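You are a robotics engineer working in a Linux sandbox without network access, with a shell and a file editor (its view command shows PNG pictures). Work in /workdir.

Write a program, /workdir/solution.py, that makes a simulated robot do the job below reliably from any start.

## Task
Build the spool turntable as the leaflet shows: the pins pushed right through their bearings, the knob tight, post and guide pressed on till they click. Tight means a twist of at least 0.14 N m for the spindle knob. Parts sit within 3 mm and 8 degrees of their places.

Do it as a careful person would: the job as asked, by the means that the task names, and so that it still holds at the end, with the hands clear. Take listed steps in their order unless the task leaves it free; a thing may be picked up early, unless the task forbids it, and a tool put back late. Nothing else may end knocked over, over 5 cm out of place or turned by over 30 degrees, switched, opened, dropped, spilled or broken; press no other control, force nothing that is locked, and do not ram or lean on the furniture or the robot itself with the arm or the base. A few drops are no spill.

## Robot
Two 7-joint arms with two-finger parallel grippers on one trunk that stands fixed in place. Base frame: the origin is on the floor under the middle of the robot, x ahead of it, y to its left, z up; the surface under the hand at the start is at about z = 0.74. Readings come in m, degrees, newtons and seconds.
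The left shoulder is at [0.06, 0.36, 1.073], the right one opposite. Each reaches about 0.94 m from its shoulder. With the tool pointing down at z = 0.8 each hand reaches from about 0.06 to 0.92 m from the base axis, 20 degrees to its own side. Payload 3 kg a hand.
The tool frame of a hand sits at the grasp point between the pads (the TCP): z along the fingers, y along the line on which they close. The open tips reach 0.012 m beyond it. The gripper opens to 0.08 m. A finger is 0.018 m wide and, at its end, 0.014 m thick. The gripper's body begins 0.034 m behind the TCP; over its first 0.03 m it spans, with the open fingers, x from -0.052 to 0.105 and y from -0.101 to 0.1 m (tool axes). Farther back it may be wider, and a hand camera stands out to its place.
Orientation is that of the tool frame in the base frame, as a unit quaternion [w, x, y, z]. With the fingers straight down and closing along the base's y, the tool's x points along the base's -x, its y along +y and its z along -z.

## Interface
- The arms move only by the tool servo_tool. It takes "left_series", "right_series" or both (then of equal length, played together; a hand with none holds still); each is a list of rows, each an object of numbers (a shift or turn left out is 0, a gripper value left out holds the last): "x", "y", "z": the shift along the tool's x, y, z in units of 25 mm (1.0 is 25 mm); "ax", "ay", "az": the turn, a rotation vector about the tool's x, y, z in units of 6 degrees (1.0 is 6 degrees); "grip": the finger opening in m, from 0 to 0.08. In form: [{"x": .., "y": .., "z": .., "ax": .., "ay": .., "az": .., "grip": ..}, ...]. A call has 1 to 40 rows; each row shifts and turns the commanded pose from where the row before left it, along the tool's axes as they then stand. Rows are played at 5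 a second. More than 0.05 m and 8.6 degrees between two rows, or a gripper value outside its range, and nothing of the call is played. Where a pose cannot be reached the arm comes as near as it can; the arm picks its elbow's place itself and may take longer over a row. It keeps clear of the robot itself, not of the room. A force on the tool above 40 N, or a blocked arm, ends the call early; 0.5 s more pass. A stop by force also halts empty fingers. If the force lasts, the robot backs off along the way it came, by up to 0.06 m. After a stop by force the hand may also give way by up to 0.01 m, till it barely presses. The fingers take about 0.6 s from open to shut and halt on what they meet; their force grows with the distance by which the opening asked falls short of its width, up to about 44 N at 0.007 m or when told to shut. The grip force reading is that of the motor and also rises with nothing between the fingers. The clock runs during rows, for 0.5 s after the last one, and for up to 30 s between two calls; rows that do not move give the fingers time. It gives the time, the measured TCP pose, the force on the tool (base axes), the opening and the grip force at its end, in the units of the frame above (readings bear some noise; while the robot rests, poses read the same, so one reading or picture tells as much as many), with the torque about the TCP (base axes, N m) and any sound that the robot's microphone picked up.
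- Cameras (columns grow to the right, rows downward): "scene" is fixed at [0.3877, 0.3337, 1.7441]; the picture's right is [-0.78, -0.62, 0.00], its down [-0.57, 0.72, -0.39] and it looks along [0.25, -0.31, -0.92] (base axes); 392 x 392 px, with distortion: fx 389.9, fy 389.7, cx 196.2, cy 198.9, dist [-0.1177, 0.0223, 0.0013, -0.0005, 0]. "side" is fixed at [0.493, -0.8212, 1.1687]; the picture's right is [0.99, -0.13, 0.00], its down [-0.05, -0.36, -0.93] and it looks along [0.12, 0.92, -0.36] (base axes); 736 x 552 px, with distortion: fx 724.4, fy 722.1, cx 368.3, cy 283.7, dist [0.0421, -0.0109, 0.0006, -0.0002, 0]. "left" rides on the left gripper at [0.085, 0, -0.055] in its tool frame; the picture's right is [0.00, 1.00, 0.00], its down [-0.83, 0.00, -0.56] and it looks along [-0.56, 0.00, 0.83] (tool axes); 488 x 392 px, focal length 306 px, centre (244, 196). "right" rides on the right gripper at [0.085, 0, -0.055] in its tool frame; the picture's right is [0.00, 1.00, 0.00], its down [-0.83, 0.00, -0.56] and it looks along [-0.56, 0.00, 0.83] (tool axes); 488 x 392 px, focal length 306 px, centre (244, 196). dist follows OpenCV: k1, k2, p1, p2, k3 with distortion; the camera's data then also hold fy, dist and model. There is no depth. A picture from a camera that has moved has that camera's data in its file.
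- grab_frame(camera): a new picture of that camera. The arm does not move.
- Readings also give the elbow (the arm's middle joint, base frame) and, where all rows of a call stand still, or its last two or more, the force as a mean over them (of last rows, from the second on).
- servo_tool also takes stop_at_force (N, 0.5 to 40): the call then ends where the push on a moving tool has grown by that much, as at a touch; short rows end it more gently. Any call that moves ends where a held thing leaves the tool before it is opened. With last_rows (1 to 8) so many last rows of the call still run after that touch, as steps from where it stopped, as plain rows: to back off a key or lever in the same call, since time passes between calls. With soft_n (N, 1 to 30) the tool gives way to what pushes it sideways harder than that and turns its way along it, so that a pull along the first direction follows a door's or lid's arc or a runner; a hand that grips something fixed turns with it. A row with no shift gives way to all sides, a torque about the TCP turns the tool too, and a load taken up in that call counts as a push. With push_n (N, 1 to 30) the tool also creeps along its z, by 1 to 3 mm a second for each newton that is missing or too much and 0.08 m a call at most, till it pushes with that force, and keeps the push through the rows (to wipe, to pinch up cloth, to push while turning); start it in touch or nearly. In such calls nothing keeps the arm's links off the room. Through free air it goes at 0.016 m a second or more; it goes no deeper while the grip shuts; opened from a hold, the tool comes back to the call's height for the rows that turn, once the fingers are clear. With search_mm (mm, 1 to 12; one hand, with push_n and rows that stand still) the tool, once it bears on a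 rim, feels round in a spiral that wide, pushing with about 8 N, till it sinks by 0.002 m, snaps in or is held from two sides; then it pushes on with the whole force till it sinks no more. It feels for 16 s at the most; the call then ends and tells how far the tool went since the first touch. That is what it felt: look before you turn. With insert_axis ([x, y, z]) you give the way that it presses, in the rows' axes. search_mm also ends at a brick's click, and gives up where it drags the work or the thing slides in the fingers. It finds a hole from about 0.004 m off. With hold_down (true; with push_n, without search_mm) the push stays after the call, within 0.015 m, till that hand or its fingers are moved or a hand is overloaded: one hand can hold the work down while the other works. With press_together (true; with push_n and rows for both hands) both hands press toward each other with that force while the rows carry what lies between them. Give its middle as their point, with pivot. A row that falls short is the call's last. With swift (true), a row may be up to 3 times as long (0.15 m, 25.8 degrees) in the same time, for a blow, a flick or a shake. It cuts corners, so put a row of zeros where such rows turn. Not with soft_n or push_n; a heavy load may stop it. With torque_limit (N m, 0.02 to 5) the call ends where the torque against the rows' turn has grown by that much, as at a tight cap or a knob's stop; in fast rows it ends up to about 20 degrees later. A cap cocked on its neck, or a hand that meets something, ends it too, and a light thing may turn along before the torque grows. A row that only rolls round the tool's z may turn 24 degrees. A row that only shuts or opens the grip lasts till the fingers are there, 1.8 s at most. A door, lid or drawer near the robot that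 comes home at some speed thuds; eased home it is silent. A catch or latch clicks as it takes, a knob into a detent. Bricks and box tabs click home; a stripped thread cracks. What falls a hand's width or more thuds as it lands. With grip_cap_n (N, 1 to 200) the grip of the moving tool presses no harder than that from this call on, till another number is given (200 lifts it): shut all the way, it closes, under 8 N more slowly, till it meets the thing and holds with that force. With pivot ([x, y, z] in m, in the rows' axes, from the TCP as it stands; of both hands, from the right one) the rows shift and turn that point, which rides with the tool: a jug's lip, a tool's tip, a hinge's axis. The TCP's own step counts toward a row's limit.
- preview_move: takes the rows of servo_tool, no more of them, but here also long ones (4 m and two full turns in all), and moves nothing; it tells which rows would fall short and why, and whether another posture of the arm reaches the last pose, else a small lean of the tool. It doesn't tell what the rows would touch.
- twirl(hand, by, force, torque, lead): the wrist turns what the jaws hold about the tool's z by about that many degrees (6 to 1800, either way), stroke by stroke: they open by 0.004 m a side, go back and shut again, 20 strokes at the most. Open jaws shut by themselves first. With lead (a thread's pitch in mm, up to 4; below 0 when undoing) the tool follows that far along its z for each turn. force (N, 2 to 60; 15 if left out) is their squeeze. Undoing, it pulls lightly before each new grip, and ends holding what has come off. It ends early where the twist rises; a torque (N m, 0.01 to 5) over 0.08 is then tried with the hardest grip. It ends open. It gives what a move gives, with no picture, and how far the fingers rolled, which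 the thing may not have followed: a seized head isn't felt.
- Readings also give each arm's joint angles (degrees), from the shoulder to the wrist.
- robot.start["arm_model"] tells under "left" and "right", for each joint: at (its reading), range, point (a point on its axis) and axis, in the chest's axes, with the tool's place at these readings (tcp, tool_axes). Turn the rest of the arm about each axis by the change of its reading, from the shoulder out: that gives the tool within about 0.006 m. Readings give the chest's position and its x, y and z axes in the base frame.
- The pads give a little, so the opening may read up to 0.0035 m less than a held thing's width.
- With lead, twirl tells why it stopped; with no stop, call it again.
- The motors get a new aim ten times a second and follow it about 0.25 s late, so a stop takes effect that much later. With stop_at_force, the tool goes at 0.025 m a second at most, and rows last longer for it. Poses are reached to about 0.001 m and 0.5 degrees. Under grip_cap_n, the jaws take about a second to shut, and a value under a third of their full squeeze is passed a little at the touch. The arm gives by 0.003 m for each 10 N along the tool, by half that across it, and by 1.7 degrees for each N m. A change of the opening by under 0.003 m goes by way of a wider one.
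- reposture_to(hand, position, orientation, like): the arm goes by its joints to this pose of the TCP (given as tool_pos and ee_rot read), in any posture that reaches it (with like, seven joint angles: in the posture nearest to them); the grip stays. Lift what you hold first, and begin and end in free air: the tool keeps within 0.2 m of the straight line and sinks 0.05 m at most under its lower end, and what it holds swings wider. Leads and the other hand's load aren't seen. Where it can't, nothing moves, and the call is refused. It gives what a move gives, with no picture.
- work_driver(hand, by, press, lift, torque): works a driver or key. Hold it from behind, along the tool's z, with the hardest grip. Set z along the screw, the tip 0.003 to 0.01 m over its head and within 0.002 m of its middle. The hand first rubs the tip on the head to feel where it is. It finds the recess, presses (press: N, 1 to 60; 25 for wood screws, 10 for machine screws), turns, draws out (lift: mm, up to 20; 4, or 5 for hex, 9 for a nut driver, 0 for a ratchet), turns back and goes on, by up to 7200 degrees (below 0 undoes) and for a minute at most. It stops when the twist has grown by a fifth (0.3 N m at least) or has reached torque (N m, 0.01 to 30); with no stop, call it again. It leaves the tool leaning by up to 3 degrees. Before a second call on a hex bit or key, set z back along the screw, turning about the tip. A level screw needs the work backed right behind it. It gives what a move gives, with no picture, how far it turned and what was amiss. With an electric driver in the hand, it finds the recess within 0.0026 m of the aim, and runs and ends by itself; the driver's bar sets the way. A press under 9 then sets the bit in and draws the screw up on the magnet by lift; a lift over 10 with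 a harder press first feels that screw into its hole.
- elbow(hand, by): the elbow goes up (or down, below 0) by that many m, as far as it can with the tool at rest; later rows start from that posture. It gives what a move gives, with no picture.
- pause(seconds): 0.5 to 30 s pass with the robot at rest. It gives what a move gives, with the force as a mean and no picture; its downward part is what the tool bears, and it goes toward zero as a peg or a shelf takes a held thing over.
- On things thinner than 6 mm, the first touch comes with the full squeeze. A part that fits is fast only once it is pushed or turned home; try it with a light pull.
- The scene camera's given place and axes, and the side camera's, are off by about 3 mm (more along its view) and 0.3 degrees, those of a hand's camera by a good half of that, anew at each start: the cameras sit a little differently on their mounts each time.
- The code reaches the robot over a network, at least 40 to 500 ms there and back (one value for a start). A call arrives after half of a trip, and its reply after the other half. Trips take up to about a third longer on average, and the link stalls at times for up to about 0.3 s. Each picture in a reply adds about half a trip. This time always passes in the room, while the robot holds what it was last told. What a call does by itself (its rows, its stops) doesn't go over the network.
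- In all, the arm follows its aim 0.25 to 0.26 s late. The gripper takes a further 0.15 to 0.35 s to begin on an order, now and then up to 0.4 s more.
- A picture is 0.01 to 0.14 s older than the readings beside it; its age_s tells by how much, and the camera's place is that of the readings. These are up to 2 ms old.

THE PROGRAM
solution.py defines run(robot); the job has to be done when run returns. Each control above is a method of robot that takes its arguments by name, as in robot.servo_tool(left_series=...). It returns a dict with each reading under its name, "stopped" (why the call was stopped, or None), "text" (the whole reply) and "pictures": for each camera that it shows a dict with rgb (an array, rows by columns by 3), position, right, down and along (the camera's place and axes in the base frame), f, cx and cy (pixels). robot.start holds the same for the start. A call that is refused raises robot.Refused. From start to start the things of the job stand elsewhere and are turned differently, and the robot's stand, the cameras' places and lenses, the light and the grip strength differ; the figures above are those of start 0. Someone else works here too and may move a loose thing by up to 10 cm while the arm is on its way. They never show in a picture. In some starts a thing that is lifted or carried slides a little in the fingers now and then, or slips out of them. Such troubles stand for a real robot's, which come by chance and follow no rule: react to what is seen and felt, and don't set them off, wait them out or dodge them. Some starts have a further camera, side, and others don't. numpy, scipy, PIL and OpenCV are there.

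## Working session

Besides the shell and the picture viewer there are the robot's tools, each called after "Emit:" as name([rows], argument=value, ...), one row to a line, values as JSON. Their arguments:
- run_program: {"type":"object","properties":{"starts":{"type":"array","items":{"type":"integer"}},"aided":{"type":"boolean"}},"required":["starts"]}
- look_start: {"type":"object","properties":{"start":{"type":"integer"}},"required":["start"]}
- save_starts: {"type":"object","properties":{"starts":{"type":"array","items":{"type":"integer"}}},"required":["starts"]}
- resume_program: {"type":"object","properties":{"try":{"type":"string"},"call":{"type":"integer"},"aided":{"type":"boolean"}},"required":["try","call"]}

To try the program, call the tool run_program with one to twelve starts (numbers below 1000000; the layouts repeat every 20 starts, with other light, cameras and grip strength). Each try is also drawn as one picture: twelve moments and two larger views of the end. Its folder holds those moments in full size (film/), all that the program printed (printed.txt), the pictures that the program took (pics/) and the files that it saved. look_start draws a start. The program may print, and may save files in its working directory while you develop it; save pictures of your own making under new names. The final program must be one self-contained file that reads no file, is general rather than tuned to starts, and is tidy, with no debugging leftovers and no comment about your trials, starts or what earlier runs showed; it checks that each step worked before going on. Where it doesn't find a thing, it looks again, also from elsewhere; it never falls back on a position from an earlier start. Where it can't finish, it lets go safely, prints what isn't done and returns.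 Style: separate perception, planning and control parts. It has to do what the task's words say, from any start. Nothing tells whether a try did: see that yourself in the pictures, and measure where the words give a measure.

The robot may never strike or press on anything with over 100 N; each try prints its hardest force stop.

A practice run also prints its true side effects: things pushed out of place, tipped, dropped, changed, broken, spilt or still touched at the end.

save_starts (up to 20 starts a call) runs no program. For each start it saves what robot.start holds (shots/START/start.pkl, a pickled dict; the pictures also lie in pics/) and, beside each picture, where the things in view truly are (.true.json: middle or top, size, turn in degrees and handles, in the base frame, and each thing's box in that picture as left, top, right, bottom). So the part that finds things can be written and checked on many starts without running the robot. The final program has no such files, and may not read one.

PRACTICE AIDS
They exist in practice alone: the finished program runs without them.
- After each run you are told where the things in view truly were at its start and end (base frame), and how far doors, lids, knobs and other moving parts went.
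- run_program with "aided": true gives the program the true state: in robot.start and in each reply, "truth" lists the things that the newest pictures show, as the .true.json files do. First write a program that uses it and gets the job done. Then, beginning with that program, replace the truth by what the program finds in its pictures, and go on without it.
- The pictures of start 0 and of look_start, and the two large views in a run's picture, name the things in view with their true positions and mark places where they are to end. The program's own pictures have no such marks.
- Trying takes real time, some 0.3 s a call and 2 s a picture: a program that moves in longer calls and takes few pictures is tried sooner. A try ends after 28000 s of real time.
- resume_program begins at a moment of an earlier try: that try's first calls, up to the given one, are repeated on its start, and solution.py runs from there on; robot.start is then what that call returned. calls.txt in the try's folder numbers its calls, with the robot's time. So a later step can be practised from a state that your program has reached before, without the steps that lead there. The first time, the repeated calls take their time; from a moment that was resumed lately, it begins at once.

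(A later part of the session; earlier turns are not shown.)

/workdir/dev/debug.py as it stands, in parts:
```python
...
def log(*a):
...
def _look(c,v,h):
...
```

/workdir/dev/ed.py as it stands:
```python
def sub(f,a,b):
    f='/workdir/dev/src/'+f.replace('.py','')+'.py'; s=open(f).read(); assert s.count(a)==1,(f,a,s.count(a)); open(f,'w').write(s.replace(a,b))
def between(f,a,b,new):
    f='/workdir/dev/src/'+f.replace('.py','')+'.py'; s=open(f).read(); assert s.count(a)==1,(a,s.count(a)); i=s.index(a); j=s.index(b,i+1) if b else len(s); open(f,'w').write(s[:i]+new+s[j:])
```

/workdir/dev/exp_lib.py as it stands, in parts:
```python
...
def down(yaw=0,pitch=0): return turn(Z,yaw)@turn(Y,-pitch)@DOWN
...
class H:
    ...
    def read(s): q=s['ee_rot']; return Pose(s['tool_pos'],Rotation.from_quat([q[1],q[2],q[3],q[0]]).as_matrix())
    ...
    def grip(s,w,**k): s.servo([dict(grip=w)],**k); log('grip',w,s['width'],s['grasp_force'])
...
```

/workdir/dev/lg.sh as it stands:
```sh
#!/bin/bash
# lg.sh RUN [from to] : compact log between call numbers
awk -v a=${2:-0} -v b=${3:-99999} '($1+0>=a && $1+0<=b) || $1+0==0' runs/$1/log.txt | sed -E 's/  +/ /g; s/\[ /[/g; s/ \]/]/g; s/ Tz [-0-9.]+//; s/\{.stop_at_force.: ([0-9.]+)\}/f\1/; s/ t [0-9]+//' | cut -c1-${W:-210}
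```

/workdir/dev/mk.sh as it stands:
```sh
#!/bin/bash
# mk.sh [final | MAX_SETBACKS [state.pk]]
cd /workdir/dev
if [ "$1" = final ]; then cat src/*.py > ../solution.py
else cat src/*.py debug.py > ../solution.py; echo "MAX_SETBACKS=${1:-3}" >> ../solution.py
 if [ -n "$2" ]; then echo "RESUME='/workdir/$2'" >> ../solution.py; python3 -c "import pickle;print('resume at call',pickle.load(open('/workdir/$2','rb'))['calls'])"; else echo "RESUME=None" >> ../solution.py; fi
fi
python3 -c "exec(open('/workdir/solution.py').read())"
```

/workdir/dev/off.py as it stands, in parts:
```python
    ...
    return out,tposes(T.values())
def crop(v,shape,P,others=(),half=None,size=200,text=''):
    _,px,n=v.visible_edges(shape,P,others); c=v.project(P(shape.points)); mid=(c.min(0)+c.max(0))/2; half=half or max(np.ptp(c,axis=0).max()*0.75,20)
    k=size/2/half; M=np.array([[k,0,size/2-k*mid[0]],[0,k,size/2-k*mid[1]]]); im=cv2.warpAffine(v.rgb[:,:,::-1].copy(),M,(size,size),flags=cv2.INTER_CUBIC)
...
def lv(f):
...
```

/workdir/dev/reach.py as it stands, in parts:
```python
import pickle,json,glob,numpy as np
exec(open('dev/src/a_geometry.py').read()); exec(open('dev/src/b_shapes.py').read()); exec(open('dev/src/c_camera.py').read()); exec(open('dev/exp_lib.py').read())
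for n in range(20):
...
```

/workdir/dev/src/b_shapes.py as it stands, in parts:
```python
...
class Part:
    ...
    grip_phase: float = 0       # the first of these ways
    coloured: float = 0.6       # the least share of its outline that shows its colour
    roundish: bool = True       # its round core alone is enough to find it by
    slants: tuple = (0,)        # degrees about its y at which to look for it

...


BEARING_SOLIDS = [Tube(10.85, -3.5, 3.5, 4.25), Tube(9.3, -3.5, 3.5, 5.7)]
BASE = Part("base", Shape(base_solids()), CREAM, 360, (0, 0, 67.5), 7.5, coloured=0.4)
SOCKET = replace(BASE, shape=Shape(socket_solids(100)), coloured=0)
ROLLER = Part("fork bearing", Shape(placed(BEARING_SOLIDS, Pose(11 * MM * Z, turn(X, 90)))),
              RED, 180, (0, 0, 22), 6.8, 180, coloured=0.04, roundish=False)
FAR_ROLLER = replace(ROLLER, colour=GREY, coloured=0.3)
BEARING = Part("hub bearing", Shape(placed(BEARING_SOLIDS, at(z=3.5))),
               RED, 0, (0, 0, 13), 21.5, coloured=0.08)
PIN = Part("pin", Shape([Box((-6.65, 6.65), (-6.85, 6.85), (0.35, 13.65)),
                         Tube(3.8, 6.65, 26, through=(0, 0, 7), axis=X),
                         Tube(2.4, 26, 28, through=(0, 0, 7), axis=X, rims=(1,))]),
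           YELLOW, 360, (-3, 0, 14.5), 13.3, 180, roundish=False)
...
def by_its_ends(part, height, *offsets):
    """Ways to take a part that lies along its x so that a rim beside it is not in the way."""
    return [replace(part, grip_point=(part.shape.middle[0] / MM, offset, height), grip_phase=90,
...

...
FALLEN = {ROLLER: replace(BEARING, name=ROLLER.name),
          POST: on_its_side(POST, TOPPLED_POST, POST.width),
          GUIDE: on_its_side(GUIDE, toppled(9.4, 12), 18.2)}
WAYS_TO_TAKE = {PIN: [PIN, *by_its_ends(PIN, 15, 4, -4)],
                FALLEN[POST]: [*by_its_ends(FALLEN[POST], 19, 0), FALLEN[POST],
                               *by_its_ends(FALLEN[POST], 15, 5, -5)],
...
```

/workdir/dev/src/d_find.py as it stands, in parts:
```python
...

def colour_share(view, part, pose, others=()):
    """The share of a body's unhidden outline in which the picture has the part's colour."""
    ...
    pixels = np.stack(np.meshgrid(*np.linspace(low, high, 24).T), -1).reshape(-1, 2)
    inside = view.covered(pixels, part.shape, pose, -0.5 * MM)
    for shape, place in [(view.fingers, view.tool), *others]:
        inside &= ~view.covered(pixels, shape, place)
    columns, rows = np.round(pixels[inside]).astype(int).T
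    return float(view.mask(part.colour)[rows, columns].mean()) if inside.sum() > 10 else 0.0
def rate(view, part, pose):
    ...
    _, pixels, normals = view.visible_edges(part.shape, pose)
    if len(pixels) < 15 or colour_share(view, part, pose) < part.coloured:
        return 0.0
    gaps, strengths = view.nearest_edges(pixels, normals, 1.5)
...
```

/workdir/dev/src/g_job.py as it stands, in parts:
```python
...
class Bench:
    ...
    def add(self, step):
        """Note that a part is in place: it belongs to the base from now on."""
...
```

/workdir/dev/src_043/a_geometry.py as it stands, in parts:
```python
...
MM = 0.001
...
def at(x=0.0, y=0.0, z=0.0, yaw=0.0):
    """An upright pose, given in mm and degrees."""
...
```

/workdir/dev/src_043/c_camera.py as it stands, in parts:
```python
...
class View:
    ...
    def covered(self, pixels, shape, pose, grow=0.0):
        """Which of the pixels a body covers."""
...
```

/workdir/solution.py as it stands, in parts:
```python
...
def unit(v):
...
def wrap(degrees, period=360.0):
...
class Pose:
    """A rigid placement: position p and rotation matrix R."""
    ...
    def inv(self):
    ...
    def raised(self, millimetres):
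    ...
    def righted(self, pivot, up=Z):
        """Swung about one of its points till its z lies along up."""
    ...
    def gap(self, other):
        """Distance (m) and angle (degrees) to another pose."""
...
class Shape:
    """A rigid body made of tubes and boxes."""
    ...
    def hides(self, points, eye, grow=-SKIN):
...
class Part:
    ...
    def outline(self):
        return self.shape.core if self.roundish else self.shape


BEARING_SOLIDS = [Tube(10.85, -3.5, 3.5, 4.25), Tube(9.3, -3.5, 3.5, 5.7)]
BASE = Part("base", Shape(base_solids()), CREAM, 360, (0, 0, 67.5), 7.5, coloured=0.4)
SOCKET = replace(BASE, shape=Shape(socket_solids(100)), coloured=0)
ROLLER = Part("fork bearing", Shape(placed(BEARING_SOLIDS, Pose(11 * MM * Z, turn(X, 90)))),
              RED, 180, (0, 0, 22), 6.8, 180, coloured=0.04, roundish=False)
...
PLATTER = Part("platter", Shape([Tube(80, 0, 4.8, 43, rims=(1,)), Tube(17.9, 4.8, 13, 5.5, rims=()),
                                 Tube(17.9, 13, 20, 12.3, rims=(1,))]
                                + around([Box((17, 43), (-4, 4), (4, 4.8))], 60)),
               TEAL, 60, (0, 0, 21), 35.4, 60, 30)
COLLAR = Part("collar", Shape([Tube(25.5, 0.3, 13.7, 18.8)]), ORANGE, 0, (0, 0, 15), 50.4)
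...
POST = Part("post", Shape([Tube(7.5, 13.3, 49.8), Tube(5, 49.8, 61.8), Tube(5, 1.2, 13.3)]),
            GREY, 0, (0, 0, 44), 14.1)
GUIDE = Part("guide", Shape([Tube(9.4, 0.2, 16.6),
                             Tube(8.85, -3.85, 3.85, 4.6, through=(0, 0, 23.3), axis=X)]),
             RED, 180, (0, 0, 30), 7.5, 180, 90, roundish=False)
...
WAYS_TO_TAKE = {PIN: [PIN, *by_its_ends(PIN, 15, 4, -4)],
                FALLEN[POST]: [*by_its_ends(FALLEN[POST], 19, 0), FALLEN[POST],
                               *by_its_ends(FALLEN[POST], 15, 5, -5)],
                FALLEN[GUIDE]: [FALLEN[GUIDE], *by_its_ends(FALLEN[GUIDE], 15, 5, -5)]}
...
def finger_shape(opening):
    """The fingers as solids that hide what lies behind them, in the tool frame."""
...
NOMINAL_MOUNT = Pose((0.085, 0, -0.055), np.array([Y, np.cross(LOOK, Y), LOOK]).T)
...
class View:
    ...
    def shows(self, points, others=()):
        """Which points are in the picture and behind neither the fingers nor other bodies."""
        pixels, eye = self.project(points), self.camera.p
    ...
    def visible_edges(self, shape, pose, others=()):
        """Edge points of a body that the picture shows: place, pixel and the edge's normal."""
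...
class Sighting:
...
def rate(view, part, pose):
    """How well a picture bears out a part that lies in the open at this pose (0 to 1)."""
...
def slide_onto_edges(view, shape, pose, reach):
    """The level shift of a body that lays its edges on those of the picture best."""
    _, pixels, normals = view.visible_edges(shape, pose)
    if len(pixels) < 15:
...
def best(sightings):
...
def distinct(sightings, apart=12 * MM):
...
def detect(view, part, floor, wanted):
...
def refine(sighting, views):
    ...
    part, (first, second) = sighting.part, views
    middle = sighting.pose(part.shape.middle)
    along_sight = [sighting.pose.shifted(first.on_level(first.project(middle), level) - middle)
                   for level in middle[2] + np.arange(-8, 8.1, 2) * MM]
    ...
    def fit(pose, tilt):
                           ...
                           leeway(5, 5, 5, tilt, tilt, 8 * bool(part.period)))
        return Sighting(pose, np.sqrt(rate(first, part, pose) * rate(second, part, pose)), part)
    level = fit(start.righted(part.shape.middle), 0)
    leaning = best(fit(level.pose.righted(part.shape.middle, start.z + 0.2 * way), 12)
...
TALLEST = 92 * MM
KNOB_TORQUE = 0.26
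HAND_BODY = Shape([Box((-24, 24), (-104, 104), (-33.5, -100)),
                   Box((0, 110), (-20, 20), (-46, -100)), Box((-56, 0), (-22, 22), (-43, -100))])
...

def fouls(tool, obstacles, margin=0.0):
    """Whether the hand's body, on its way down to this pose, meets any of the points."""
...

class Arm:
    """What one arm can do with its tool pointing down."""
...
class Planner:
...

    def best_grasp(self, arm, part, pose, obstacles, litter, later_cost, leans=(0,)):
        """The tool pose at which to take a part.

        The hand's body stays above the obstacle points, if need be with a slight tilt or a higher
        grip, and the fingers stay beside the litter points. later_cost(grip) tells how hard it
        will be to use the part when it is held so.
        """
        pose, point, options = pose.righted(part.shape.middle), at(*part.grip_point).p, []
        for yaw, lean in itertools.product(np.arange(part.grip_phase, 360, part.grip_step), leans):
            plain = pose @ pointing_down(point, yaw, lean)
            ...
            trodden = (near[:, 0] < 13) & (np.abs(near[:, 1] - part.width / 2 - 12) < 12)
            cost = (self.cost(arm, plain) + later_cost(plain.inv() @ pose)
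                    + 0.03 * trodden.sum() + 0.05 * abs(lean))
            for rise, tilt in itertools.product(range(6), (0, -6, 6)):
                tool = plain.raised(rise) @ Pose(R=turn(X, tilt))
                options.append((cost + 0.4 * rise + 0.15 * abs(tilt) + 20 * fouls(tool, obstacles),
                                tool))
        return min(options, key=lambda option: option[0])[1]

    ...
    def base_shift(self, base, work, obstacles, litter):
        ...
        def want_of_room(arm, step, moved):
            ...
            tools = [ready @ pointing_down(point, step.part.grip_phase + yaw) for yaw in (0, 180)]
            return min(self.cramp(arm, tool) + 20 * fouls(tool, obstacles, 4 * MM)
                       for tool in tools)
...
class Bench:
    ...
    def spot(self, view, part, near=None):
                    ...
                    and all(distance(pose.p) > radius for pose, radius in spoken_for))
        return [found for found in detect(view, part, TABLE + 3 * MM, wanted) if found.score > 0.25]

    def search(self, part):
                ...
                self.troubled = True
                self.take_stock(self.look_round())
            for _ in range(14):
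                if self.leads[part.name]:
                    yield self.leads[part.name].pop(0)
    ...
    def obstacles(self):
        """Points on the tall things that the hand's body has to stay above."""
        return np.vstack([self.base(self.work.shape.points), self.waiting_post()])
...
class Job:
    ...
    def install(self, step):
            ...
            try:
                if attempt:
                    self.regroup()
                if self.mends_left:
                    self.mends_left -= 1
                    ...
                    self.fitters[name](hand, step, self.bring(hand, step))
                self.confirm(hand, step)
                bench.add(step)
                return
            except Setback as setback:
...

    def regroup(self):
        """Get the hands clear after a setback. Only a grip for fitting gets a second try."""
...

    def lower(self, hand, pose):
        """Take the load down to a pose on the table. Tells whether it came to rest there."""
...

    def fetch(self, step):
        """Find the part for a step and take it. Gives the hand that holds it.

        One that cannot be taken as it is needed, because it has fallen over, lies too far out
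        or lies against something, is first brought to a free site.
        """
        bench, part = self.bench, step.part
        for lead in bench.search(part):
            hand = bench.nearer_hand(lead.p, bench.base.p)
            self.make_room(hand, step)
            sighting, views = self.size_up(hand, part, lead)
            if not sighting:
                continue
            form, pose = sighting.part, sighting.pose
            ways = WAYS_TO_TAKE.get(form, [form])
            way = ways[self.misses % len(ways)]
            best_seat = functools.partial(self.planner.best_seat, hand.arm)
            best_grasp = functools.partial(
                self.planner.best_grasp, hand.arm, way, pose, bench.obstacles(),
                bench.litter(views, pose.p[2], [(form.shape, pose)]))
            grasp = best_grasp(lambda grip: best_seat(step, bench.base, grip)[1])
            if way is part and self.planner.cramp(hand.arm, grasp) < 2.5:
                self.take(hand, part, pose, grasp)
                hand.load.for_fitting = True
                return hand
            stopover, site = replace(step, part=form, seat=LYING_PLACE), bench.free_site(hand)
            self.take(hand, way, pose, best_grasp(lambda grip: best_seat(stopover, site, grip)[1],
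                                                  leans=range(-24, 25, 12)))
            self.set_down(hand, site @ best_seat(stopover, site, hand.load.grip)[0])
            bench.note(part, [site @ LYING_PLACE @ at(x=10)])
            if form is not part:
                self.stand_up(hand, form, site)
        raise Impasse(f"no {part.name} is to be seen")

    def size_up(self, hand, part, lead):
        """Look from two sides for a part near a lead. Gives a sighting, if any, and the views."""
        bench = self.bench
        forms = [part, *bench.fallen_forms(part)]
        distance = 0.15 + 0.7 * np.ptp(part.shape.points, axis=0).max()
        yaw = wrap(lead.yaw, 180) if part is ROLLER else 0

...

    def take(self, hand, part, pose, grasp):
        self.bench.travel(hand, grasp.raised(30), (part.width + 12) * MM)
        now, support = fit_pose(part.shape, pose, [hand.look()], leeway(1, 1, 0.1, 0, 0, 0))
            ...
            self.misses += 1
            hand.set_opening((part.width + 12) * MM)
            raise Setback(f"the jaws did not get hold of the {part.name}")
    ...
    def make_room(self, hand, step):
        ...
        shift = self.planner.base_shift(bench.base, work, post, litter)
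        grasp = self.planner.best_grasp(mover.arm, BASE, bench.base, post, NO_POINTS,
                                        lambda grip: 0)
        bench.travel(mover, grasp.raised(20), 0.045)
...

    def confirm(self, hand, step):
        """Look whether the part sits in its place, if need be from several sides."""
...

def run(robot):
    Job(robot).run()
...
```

View /workdir/runs/045_start68/film.png

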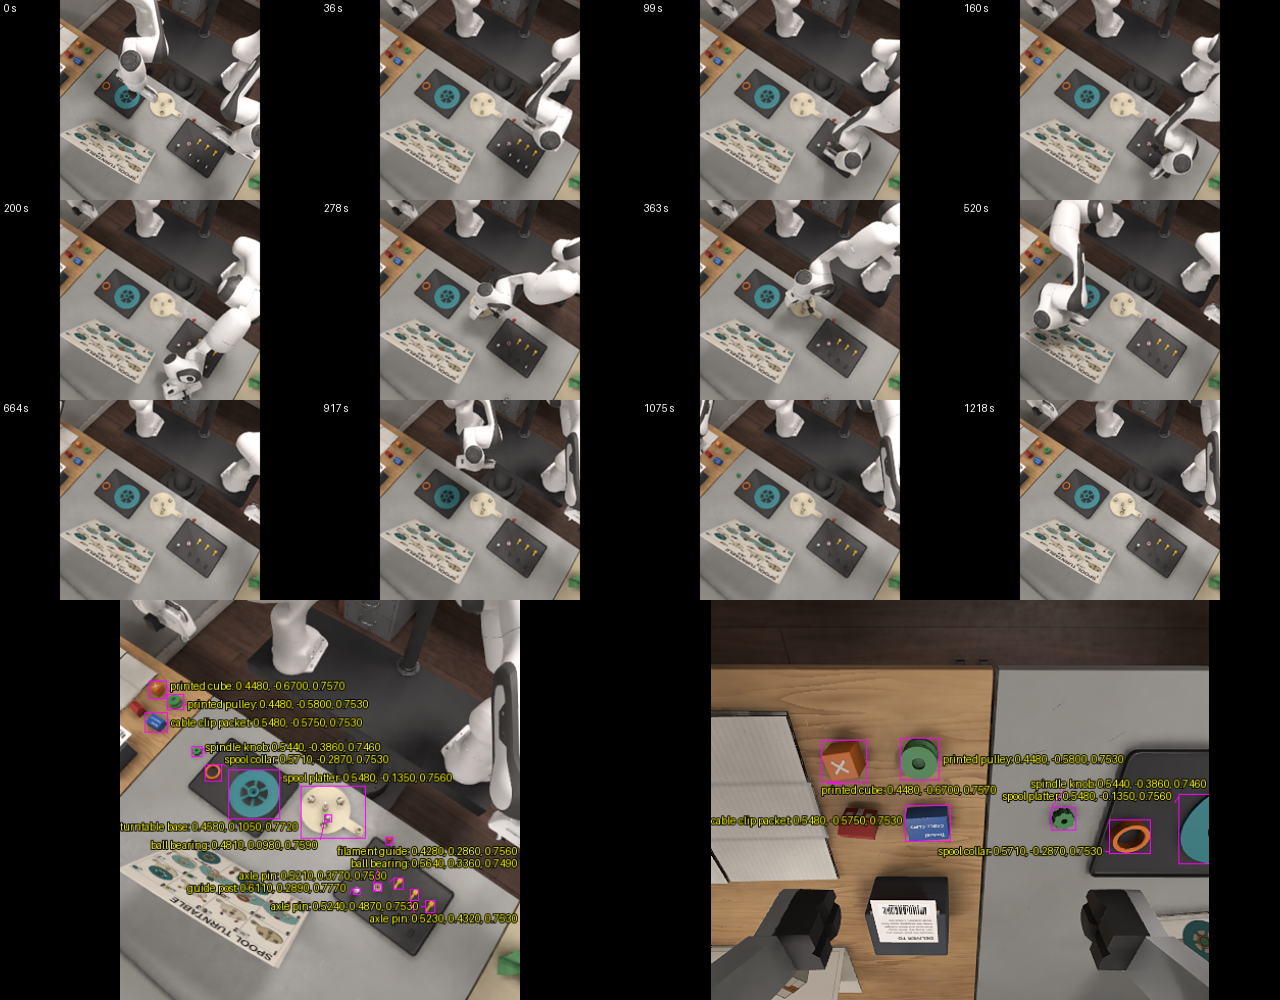

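```bash
cd /workdir; W=200 dev/lg.sh 045_start68 156 560 | grep "STEP\|SETB\|leads fork\|refine.*\[4[78]\|spot.*\[4[78][0-9.]* \(8\|9\|10\)[0-9]\.\|grasp plan\| take" | cut -c1-200 | head -60; python3 dev/mont.py v/a.png 3 1 runs/045_start68/094*.png runs/045_start68/11[468]*.png runs/045_start68/120*.png runs/045_start68/131*.png
```

```text
165 STEP bearing 2 in its fork
177 grasp plan [429.6 283.9 772.7]|-58 lean 0 cramp 0.0
179 take [429.3 284.1 750.7]|122 d [-0.3 0.2 0.] 0.0 0.32
179 SETBACK the fork bearing is no longer where it was seen
198 grasp plan [819.7 490.4 761.2]|-30 lean 0 cramp 0.0
200 take [820. 489.5 739.2]|150 d [0.3 -0.9 0.] -0.0 0.74
222 STEP bearing 3 in its fork
270 leads fork bearing [709. -600.] [661. -639.] [661. -606.] [684. -647.] [652. 518.] [346. -473.] [431. 281.] [492. 109.] [564. -713.]
292 spot fork bearing 292_look ['[486.2 92.8 742.]|79 0.54', '[422.5 282.2 743.]|79 0.30', '[563.5 343.7 743.4]|-135 0.27']
294 spot fork bearing 292_look ['[486.2 92.8 742.]|79 0.54']
294 refine fork bearing [482.6 97.2 748.1]|84 0.0 
344 leads fork bearing [645. -617.] [616. 429.] [607. 290.] [553. -565.] [616. 280.] [607. 314.] [430. 283.]
446 leads fork bearing [706. -611.] [706. -626.] [649. -592.] [742. -570.] [707. -652.] [477. 159.] [538. -658.] [426. 284.] [552. -658.]
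518 leads fork bearing [610. 321.] [616. 285.] [636. 298.] [446. -310.] [615. 377.] [636. 276.] [429. 283.] [434. 296.]
```

View /workdir/v/a.png

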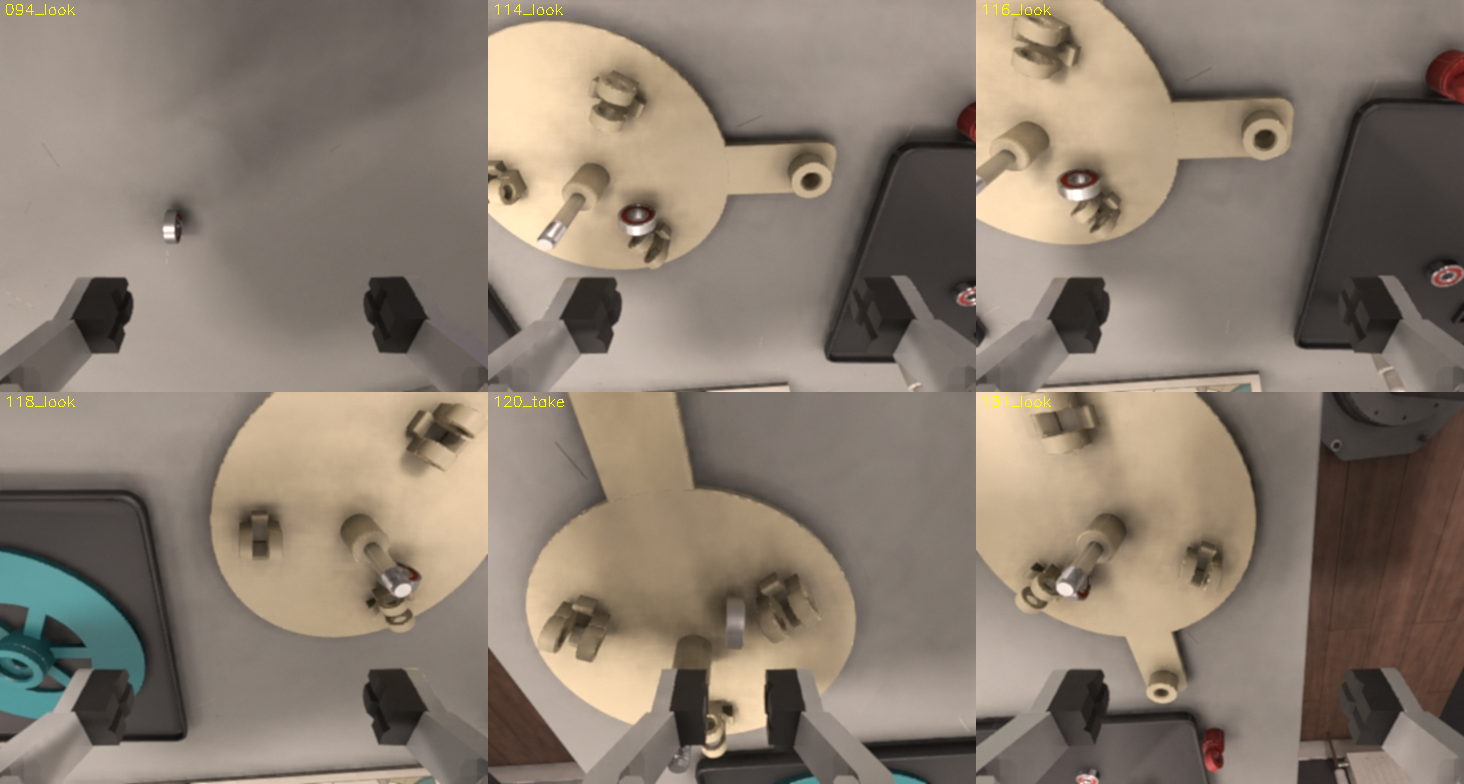

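```bash
cd /workdir; for f in runs/0*/log.txt; do if ! grep -q DROP $f; then awk -v f=${f#runs/} '/STEP/{s=$3" "$4} /held thing left/ && !/SETBACK/{ match($0,/row [0-9]+/); print f, s, $1,$4,$5,substr($0,RSTART,RLENGTH)} /SETBACK.*no longer in the hand/{print f,s,$0}' $f; fi; done; echo; ls -d runs/0*/ | wc -l; grep -l "END done 12" runs/*/log.txt | wc -l; cat dev/x_drop.py
```

```text
019_start11/log.txt platter on 311 move<rise 8 row 8
022_start15/log.txt bearing 1 39 move<rise 7 row 7
027_start41/log.txt guide clicked 483 move<rise 8 row 8
027_start50/log.txt bearing 3 98 move<rise 8 row 8
033_start56/log.txt bearing 1 42 SETBACK the fork bearing is no longer in the hand
033_start56/log.txt bearing 1 43 regroup<install 3 row 1
039_start5/log.txt guide clicked 356 move<travel 28 row 28
042_start67/log.txt bearing 1 43 move<travel 5 row 5
042_start67/log.txt bearing 1 44 regroup<install 3 row 1
042_start68/log.txt platter on 264 move<rise 8 row 8
043_start21/log.txt bearing 3 99 move<rise 8 row 7
045_start68/log.txt bearing 1 38 move<rise 8 row 8
045_start68/log.txt bearing 1 109 move<travel 18 row 18
045_start71/log.txt bearing 3 96 move<rise 8 row 8

134
58
DROPS=[STEPS[i].name for i in globals().get("DROP",KEEP)]
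STEPS[:]=[STEPS[i] for i in KEEP+[i for i in range(12) if i not in KEEP]]
_inst=Job.install
def _i2(j,step):
    if len(j.bench.done)>=len(KEEP): STEPS[:]=STEPS[:len(KEEP)]; raise Impasse('dev end')
    _inst(j,step)
Job.install=_i2
_bring=Job.bring; _dropped=set(); _rng=np.random.default_rng()
def _b2(j,h,step):
    if step.name not in _dropped and step.name in DROPS:
        _dropped.add(step.name); top=h.aim.raised(_rng.uniform(55,88)).shifted(np.r_[_rng.normal(0,3,2),0]*MM)
        h.move(top,stride=.012)
        if step.part is ROLLER: h.move(top@Pose(R=turn(X,_rng.choice([-1,1])*_rng.uniform(0,5))))
        if step.part is POST: h.move(top@Pose(R=turn(Y,_rng.uniform(0,3))))
        if step.part is GUIDE: h.move(top@Pose(R=turn(Y,_rng.uniform(0,20))))
        h.play([{'grip':h.width+5*MM}]); h.play([{'grip':0}]); h.move(top); log('DROPPED')
        raise Setback('dev drop')
    return _bring(j,h,step)
Job.bring=_b2
_wrap(Planner,'free_site',lambda c,r,*a:log('  site',fp(r)))
```

```bash
cd /workdir; cat > /tmp/t.py <<'E'
exec(open('dev/off.py').read())
import re
out=[]
for f in sorted(glob.glob('runs/03[3-9]*/log.txt')+glob.glob('runs/04*/log.txt')):
    d=os.path.dirname(f); seen=set()
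    for l in open(f):
        m=re.match(r'(\d+)\s+refine (fork|hub) bearing \[\s*([-\d.]+)\s+([-\d.]+)\s+([-\d.]+)\s*\]\|(-?\d+) ([\d.]+) (FALLEN)?',l)
        if m and float(m.group(7))>0.28 and (m.group(1),m.group(8)) not in seen:
            seen.add((m.group(1),m.group(8))); c=int(m.group(1)); P=at(*map(float,m.group(3,4,5,6)))
            part=BEARING if m.group(2)=='hub' or m.group(8) else ROLLER
            try: vs=[lv(f'{d}/{k:03d}_look.pkl') for k in (c-2,c)]
            except Exception: continue
            out.append((round(max(colour_share(v,part,P) for v in vs),2),round(min(colour_share(v,part,P) for v in vs),2),part.name,d[5:],c,m.group(7)))
for n in('fork bearing','hub bearing'):
    o=sorted(x for x in out if x[2]==n); print(n,len(o),'median',o[len(o)//2][0]); print(*o[-14:],sep='\n')
E
python3 /tmp/t.py
```

```text
fork bearing 188 median 0.28
(0.92, 0.72, 'fork bearing', '045_start68', 327, '0.29')
(0.93, 0.86, 'fork bearing', '045_start68', 501, '0.32')
(0.99, 0.97, 'fork bearing', '035_start13', 240, '0.31')
(1.0, 0.88, 'fork bearing', '035_start13', 244, '0.3')
(1.0, 0.91, 'fork bearing', '035_start13', 133, '0.36')
(1.0, 0.93, 'fork bearing', '045_start68', 171, '0.32')
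(1.0, 0.94, 'fork bearing', '045_start68', 540, '0.3')
(1.0, 0.95, 'fork bearing', '045_start68', 135, '0.32')
(1.0, 0.95, 'fork bearing', '045_start68', 177, '0.36')
(1.0, 0.95, 'fork bearing', '045_start68', 472, '0.33')
(1.0, 0.95, 'fork bearing', '045_start68', 536, '0.31')
(1.0, 0.97, 'fork bearing', '035_start13', 129, '0.34')
(1.0, 0.97, 'fork bearing', '045_start68', 290, '0.33')
(1.0, 0.98, 'fork bearing', '045_start68', 372, '0.32')
hub bearing 62 median 0.36
(0.39, 0.37, 'hub bearing', '042_start67', 406, '0.83')
(0.39, 0.38, 'hub bearing', '033_start37', 347, '0.84')
(0.4, 0.35, 'hub bearing', '035_start7', 241, '0.81')
(0.4, 0.36, 'hub bearing', '033_start37', 326, '0.84')
(0.4, 0.38, 'hub bearing', '035_start13', 159, '0.85')
(0.4, 0.39, 'hub bearing', '035_start7', 143, '0.79')
(0.41, 0.37, 'hub bearing', '042_start60', 269, '0.87')
(0.42, 0.33, 'hub bearing', '043_start21', 107, '0.83')
(0.42, 0.34, 'hub bearing', '035_start7', 49, '0.76')
(0.42, 0.39, 'hub bearing', '035_start1', 288, '0.85')
(0.42, 0.42, 'hub bearing', '033_start38', 323, '0.84')
(0.43, 0.36, 'hub bearing', '035_start1', 54, '0.84')
(0.43, 0.42, 'hub bearing', '033_start38', 343, '0.85')
(0.44, 0.4, 'hub bearing', '042_start62', 268, '0.82')
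```

```bash
cd /workdir; cp -r dev/src dev/src_045; cat > /tmp/e.py <<'E'
exec(open('/workdir/dev/ed.py').read())
sub('b_shapes','''    coloured: float = 0.6       # the least share of its outline that shows its colour
''','''    coloured: tuple = (0.6, 1)  # the least and the greatest share of it that shows its colour
''')
sub('b_shapes','7.5, coloured=0.4)','7.5, coloured=(0.4, 1))')
sub('b_shapes','coloured=0)','coloured=(0, 1))')
sub('b_shapes','coloured=0.04,','coloured=(0.04, 0.65),')
sub('b_shapes','coloured=0.3)','coloured=(0.3, 1))')
sub('b_shapes','coloured=0.08)','coloured=(0.08, 0.65))')
sub('b_shapes','''    """Ways to take a part that lies along its x so that a rim beside it is not in the way."""''','''    """Ways to take a part that lies along its x so that what is beside it is not in the way."""''')
sub('b_shapes','''WAYS_TO_TAKE = {PIN: [PIN, *by_its_ends(PIN, 15, 4, -4)],
''','''WAYS_TO_TAKE = {ROLLER: [ROLLER, *by_its_ends(ROLLER, 16, 0, 6, -6)],
                PIN: [PIN, *by_its_ends(PIN, 15, 4, -4)],
''')
sub('d_find','''def colour_share(view, part, pose, others=()):''','''def colour_share(view, part, pose):''')
sub('d_find','''    inside = view.covered(pixels, part.shape, pose, -0.5 * MM)
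    for shape, place in [(view.fingers, view.tool), *others]:
        inside &= ~view.covered(pixels, shape, place)
''','''    inside = (view.covered(pixels, part.shape, pose, -0.5 * MM)
              & ~view.covered(pixels, view.fingers, view.tool))
''')
sub('d_find','''    if len(pixels) < 15 or colour_share(view, part, pose) < part.coloured:
''','''    least, most = part.coloured
    if len(pixels) < 15 or not least <= colour_share(view, part, pose) <= most:
''')
E
python3 /tmp/e.py; grep -n "others" dev/src/*.py | grep -v "^dev/src/g_job"; grep -n "colour_share\|fit_pose(" dev/src/*.py
```

```text
dev/src/c_camera.py:71:    def shows(self, points, others=()):
dev/src/c_camera.py:76:                (shape, pose, -SKIN) for shape, pose in [*others, *self.held]]:
dev/src/c_camera.py:81:    def visible_edges(self, shape, pose, others=()):
dev/src/c_camera.py:86:        keep[keep] = self.shows(pose(points[keep]), others)
dev/src/c_camera.py:145:def fit_pose(shape, start, views, weights, reaches=(4, 3, 2, 1.5, 1.5), others=()):
dev/src/c_camera.py:154:            places, pixels, normals = view.visible_edges(shape, pose, others)
dev/src/c_camera.py:145:def fit_pose(shape, start, views, weights, reaches=(4, 3, 2, 1.5, 1.5), others=()):
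dev/src/c_camera.py:204:    pose, _ = max((fit_pose(pads, start, own, weights, (3, 2, 1.5, 1.5)) for start in starts),
dev/src/d_find.py:14:def colour_share(view, part, pose):
dev/src/d_find.py:29:    if len(pixels) < 15 or not least <= colour_share(view, part, pose) <= most:
dev/src/d_find.py:84:        pose, _ = fit_pose(part.shape, pose, [view], leeway(5, 5, 2, 0, 0, 8 * bool(part.period)),
dev/src/d_find.py:95:    poses = [fit_pose(socket.shape, start.pose, [view], leeway(1, 1, 1, 0, 0, 2), (2, 1.5))[0]
dev/src/d_find.py:120:        pose, _ = fit_pose(part.shape, pose, views,
dev/src/d_find.py:133:        pose, support = fit_pose(part.shape, view.tool @ change @ grip, [view],
dev/src/d_find.py:164:    return best(Sighting(*fit_pose(shape, start, views, leeway(3, 3, 0, 0, 0, 2), (3, 2, 1.5, 1.5)))
dev/src/d_find.py:170:    found = best(Sighting(*fit_pose(part.shape, seat @ at(yaw=yaw), [view],
dev/src/g_job.py:146:        free, _ = fit_pose(self.work.shape, self.base, views, leeway(3, 3, 3, 0, 0, 2),
dev/src/g_job.py:358:        now, support = fit_pose(part.shape, pose, [hand.look()], leeway(1, 1, 0.1, 0, 0, 0))
```

```bash
cd /workdir; cat > /tmp/e.py <<'E'
exec(open('/workdir/dev/ed.py').read())
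sub('c_camera','def shows(self, points, others=()):','def shows(self, points):')
sub('c_camera','behind neither the fingers nor other bodies','behind neither the fingers nor a known body')
sub('c_camera','in [*others, *self.held]]:','in self.held]:')
sub('c_camera','def visible_edges(self, shape, pose, others=()):','def visible_edges(self, shape, pose):')
sub('c_camera','self.shows(pose(points[keep]), others)','self.shows(pose(points[keep]))')
sub('c_camera','1.5, 1.5), others=()):','1.5, 1.5)):')
sub('c_camera','view.visible_edges(shape, pose, others)','view.visible_edges(shape, pose)')
sub('d_find','''    middle = sighting.pose(part.shape.middle)
    along_sight''','''    maybe_edge_on = replace(part, coloured=(0, 1)) if part is ROLLER else part
    middle = sighting.pose(part.shape.middle)
    along_sight''')
sub('d_find','''        return Sighting(pose, np.sqrt(rate(first, part, pose) * rate(second, part, pose)), part)
''','''        score = np.sqrt(rate(first, part, pose) * rate(second, maybe_edge_on, pose))
        return Sighting(pose, score, part)
''')
between('e_plan','def fouls','class Arm','''def side_view(points, yaw, side, shape, pose):
    """A viewpoint to one side of the points from which a body hides the fewest of them."""
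    middle, distance = points.mean(0), 0.15 + 0.7 * np.ptp(points, axis=0).max()
    upper = pose.inv()(points[points[:, 2] >= middle[2]])
    tools = [viewpoint(middle, distance, yaw - side * wider) @ at(y=80 * side)
             for wider in (0, 25, -20, 50, 75)]
    return min(tools, key=lambda tool: round(
        shape.hides(upper, (pose.inv() @ tool)(NOMINAL_MOUNT.p)).mean(), 1))


def open_hand(part):
    """The hand as it comes down to take a part."""
    return Shape(HAND_BODY.solids + finger_shape(part.opening).solids)


def fouls(body, tool, obstacles, margin=0.0):
    """Whether a body that comes down with the tool to this pose meets any of the points."""
    near = obstacles[np.linalg.norm(obstacles - tool.p, axis=1) < 0.16]
    return len(near) > 0 and body.hides(tool.inv()(near), 10 * Z, margin).any()


''')
sub('e_plan','20 * fouls(tool, obstacles, 4 * MM)','20 * fouls(HAND_BODY, tool, obstacles, 4 * MM)')
sub('e_plan','''                options.append((cost + 0.4 * rise + 0.15 * abs(tilt) + 20 * fouls(tool, obstacles),
                                tool))
''','''                strain = 0.4 * rise + 0.15 * abs(tilt) + 20 * fouls(hand, tool, obstacles)
                options.append((cost + strain, tool))
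''')
sub('e_plan','''        The hand's body stays above the obstacle points, if need be with a slight tilt or a higher
        grip, and the fingers stay beside the litter points. later_cost(grip) tells how hard it
        will be to use the part when it is held so.
        """
        pose, point, options = pose.righted(part.shape.middle), at(*part.grip_point).p, []
''','''        The hand stays above the obstacle points, if need be with a slight tilt or a higher grip,
        and the fingers stay beside the litter points. later_cost(grip) tells how hard it will be
        to use the part when it is held so.
        """
        pose, point = pose.righted(part.shape.middle), at(*part.grip_point).p
        hand, options = open_hand(part), []
''')
sub('b_shapes','''        return self.shape.core if self.roundish else self.shape
''','''        return self.shape.core if self.roundish else self.shape

    @property
    def opening(self):
        """How far the jaws open to get round it (m)."""
        return (self.width + 12) * MM
''')
sub('g_job','self.bench.travel(hand, grasp.raised(30), (part.width + 12) * MM)','self.bench.travel(hand, grasp.raised(30), part.opening)')
sub('g_job','hand.set_opening((part.width + 12) * MM)','hand.set_opening(part.opening)')
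sub('g_job','''        return [found for found in detect(view, part, TABLE + 3 * MM, wanted) if found.score > 0.25]
''','''
        def on_platter(point):
            return np.linalg.norm((point - self.base.p)[:2]) < 85 * MM and wanted(point)
        found = detect(view, part, TABLE + 3 * MM, wanted)
        if self.troubled and self.work.colour == PLATTER.colour and part is not self.work:
            for height in PLATTER_LEVELS:
                found += detect(view, part, TABLE + height * MM, on_platter)
        return distinct([sighting for sighting in found if sighting.score > 0.25])
''')
sub('e_plan','''KNOB_TORQUE = 0.26
''','''PLATTER_LEVELS = (38, 56)   # the heights (mm) at which a dropped part may lie on the turntable
KNOB_TORQUE = 0.26
''')
sub('g_job','''                self.take_stock(self.look_round())
            for _ in range(14):''','''                self.take_stock(self.look_round())
                self.note(part, [self.base] if self.base else [])
            for _ in range(14):''')
sub('g_job','''        """Points on the tall things that the hand's body has to stay above."""''','''        """Points on the tall things that the hand has to stay above."""''')
sub('g_job','''                if attempt:
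                    self.regroup()
''','''                if attempt:
                    self.regroup(step)
''')
sub('g_job','''                self.confirm(hand, step)
                bench.add(step)
''','''                if not self.is_in_place(hand, step):
                    raise Setback("the part does not show in its place")
                bench.add(step)
''')
between('g_job','    def regroup','    def lower','''    def regroup(self, step):
        """Get the hands clear after a setback. Only a grip for fitting gets a second try."""
        bench, emptied = self.bench, None
        bench.troubled = True
        for hand in bench.hands:
            if hand.load:
                hand.play([{}] * 3)
                hand.load.failures += 1
            if hand.has_lost_load:
                bench.note(hand.load.part, [Pose((*hand.pose.p[:2], TABLE))])
                hand.load, emptied = None, hand
            bench.rise(hand)
            if hand.load and (hand.load.failures >= 2 or not hand.load.for_fitting):
                self.put_back(hand)
        bench.locate_base()
        # What is lost right over the spindle may slide down it into place.
        if emptied and step.part in (PLATTER, BEARING, COLLAR) and self.is_in_place(emptied, step):
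            self.mends_left = 1

''')
between('g_job','    def fetch','    def take(','''    def fetch(self, step):
        """Find the part for a step and take it. Gives the hand that holds it.

        One that cannot be taken as it is needed, because it has fallen over, lies too far out
        or lies against something, is first brought to a free site.
        """
        bench, planner, part = self.bench, self.planner, step.part
        for lead in bench.search(part):
            hand = bench.nearer_hand(lead.p, bench.base.p)
            self.make_room(hand, step)
            sighting, views = self.size_up(hand, part, lead)
            if not sighting:
                continue
            form, pose, obstacles = sighting.part, sighting.pose, bench.obstacles()
            litter = bench.litter(views, pose.p[2], [(form.shape, pose)])
            ways = np.roll(WAYS_TO_TAKE.get(form, [form]), -self.misses)
            if ways[0] is part:
                grasp = planner.best_grasp(hand.arm, part, pose, obstacles, litter,
                                           (step, bench.base))
                if (planner.cramp(hand.arm, grasp) < 2.5
                        and not fouls(open_hand(part), grasp, obstacles)):
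                    self.take(hand, part, pose, grasp)
                    hand.load.for_fitting = True
                    return hand
            self.lay_ready(hand, step, sighting, ways, litter)
        raise Impasse(f"no {part.name} is to be seen")

    def lay_ready(self, hand, step, sighting, ways, litter):
        """Bring a part to a free site, by the first of the ways that has room, and right it."""
        bench, planner, obstacles = self.bench, self.planner, self.bench.obstacles()
        stopover, site = replace(step, part=sighting.part, seat=LYING_PLACE), bench.free_site(hand)
        grasps = {way: planner.best_grasp(hand.arm, way, sighting.pose, obstacles, litter,
                                          (stopover, site), range(-24, 25, 12)) for way in ways}
        way = min(ways, key=lambda way: fouls(open_hand(way), grasps[way], obstacles))
        self.take(hand, way, sighting.pose, grasps[way])
        self.set_down(hand, site @ planner.best_seat(hand.arm, stopover, site, hand.load.grip)[0])
        bench.note(step.part, [site @ LYING_PLACE @ at(x=10)])
        if sighting.part is not step.part:
            self.stand_up(hand, sighting.part, site)

    def size_up(self, hand, part, lead):
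        """Look from two sides for a part near a lead. Gives a sighting, if any, and the views."""
        bench = self.bench
        forms = [part, *bench.fallen_forms(part)]
        yaw = wrap(lead.yaw, 180) if part is ROLLER else 0

        def look(form, pose, side):
            return bench.look_from(hand, side_view(pose(form.shape.points), yaw, side,
                                                   bench.work.shape, bench.base))
        for side in (hand.arm.side, -hand.arm.side):
            views = [look(part, lead, side)]
            found = [sighting for form in forms for sighting in bench.spot(views[0], form)]
            if found:
                break
        else:
            return None, views
        rough = max(found, key=lambda sighting: sighting.score - 5 * sighting.pose.gap(lead)[0])
        middle = rough.pose(rough.part.shape.middle)
        if rough.pose.gap(lead)[0] > 30 * MM:
            views = [look(rough.part, rough.pose, side)]
        views.append(look(rough.part, rough.pose, -side))
        placings = [refine(sighting, pair) for form in forms for pair in (views, views[::-1])
                    for sighting in bench.spot(pair[0], form, middle)[:2]]
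        placings = [one for one in placings if one.score > 0.36 and one.pose.p[2] > TABLE - 5 * MM]
        others = [other.pose for other in distinct(found)
                  if other.score > 0.3 and other.pose.gap(rough.pose)[0] > 20 * MM]
        if not placings:
            bench.leads[part.name] += others
            return None, views
        bench.note(part, others)
        sighting = best(placings)
        if sighting.part is FALLEN[POST] and sighting.pose.inv()(lead.p)[0] < 0:
            # Its ends look alike: the foot is taken to be the one nearer to where it came down.
            sighting.pose = sighting.pose @ at(yaw=180)
        bench.note(part, [sighting.pose])
        return sighting, views

''')
between('g_job','    def confirm','def run(robot)','''    def is_in_place(self, hand, step):
        """Look whether the part sits in its place, if need be from several sides."""
        bench, part, yaw = self.bench, step.part, hand.aim.yaw
        for aside in (0, 50, -50):
            seat = bench.base @ step.seat
            view = bench.look_from(hand, pointing_down(
                seat.p if part in (POST, GUIDE) else bench.base.p, yaw) @ at(y=aside))
            view.held = [(part.shape, seat)]
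            if not bench.track_base([view]):
                bench.locate_base()
                continue
            view.held = [(bench.work.shape, bench.base)]
            if shows_at(view, part, bench.base @ step.seat, np.where(step.lead, 3, 0.3)):
                return True
        return False


''')
sub('e_plan','litter, later_cost, leans=(0,)):','litter, use=None, leans=(0,)):')
sub('e_plan','''later_cost(grip) tells how hard it will be
        to use the part when it is held so.
''','''With a use, which is a step and the frame of
        its seat, the grip is also one with which that step is easy.
''')
sub('e_plan','''            cost = (self.cost(arm, plain) + later_cost(plain.inv() @ pose)
                    + 0.03 * trodden.sum() + 0.05 * abs(lean))
''','''            cost = self.cost(arm, plain) + 0.03 * trodden.sum() + 0.05 * abs(lean)
            if use:
                cost += self.best_seat(arm, *use, plain.inv() @ pose)[1]
''')
sub('g_job','''bench.base, post, NO_POINTS,
                                        lambda grip: 0)''','''bench.base, post, NO_POINTS)''')
E
python3 /tmp/e.py; sed -i 's/def crop(v,shape,P,others=(),/def crop(v,shape,P,/; s/v.visible_edges(shape,P,others)/v.visible_edges(shape,P)/' dev/off.py
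cat > dev/x_over.py <<'E'
DROPS=[STEPS[i].name for i in globals().get("DROP",KEEP)]
STEPS[:]=[STEPS[i] for i in KEEP+[i for i in range(12) if i not in KEEP]]
_inst=Job.install
def _i2(j,step):
    if len(j.bench.done)>=len(KEEP): STEPS[:]=STEPS[:len(KEEP)]; raise Impasse('dev end')
    _inst(j,step)
Job.install=_i2
_bring=Job.bring; _dropped=set(); _rng=np.random.default_rng()
def _b2(j,h,step):
    if step.name not in _dropped and step.name in DROPS:
        _dropped.add(step.name); b=j.bench; b.rise(h)
        seat,_=j.planner.best_seat(h.arm,step,b.base,h.load.grip); R=(b.base@seat@h.load.grip.inv()).R
        p=b.base.p+unit((h.aim.p-b.base.p)*(1,1,0))*max(0,_rng.uniform(-25,75))*MM
        b.travel(h,Pose((*p[:2],h.travel_height),R))
        h.play([{'grip':h.width+5*MM}]); h.play([{'grip':0}]); log('DROPPED',(b.base.inv()(p)/MM)[:2])
        raise Setback('dev drop')
    return _bring(j,h,step)
Job.bring=_b2
_wrap(Planner,'free_site',lambda c,r,*a:log('  site',fp(r)))
_stock=Bench.take_stock
def _s2(b,p):
    assert b.rounds<=MAXR,'dev: rounds'
    _stock(b,p)
Bench.take_stock=_s2
E
dev/mk.sh 12; echo "KEEP=[0,1,2,3]; MAXR=2" >> solution.py; cat dev/x_over.py >> solution.py; python3 dev/unused.py; awk 'length>100{print FILENAME": "FNR}' dev/src/*.py
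```

```text
once: ['__matmul__', 'time', '_print', '__getattr__', '__call__']
undefined: set()
_state {'c'}
edges {'eye'}
edges {'eye'}
blocks {'grow', 'direction'}
```

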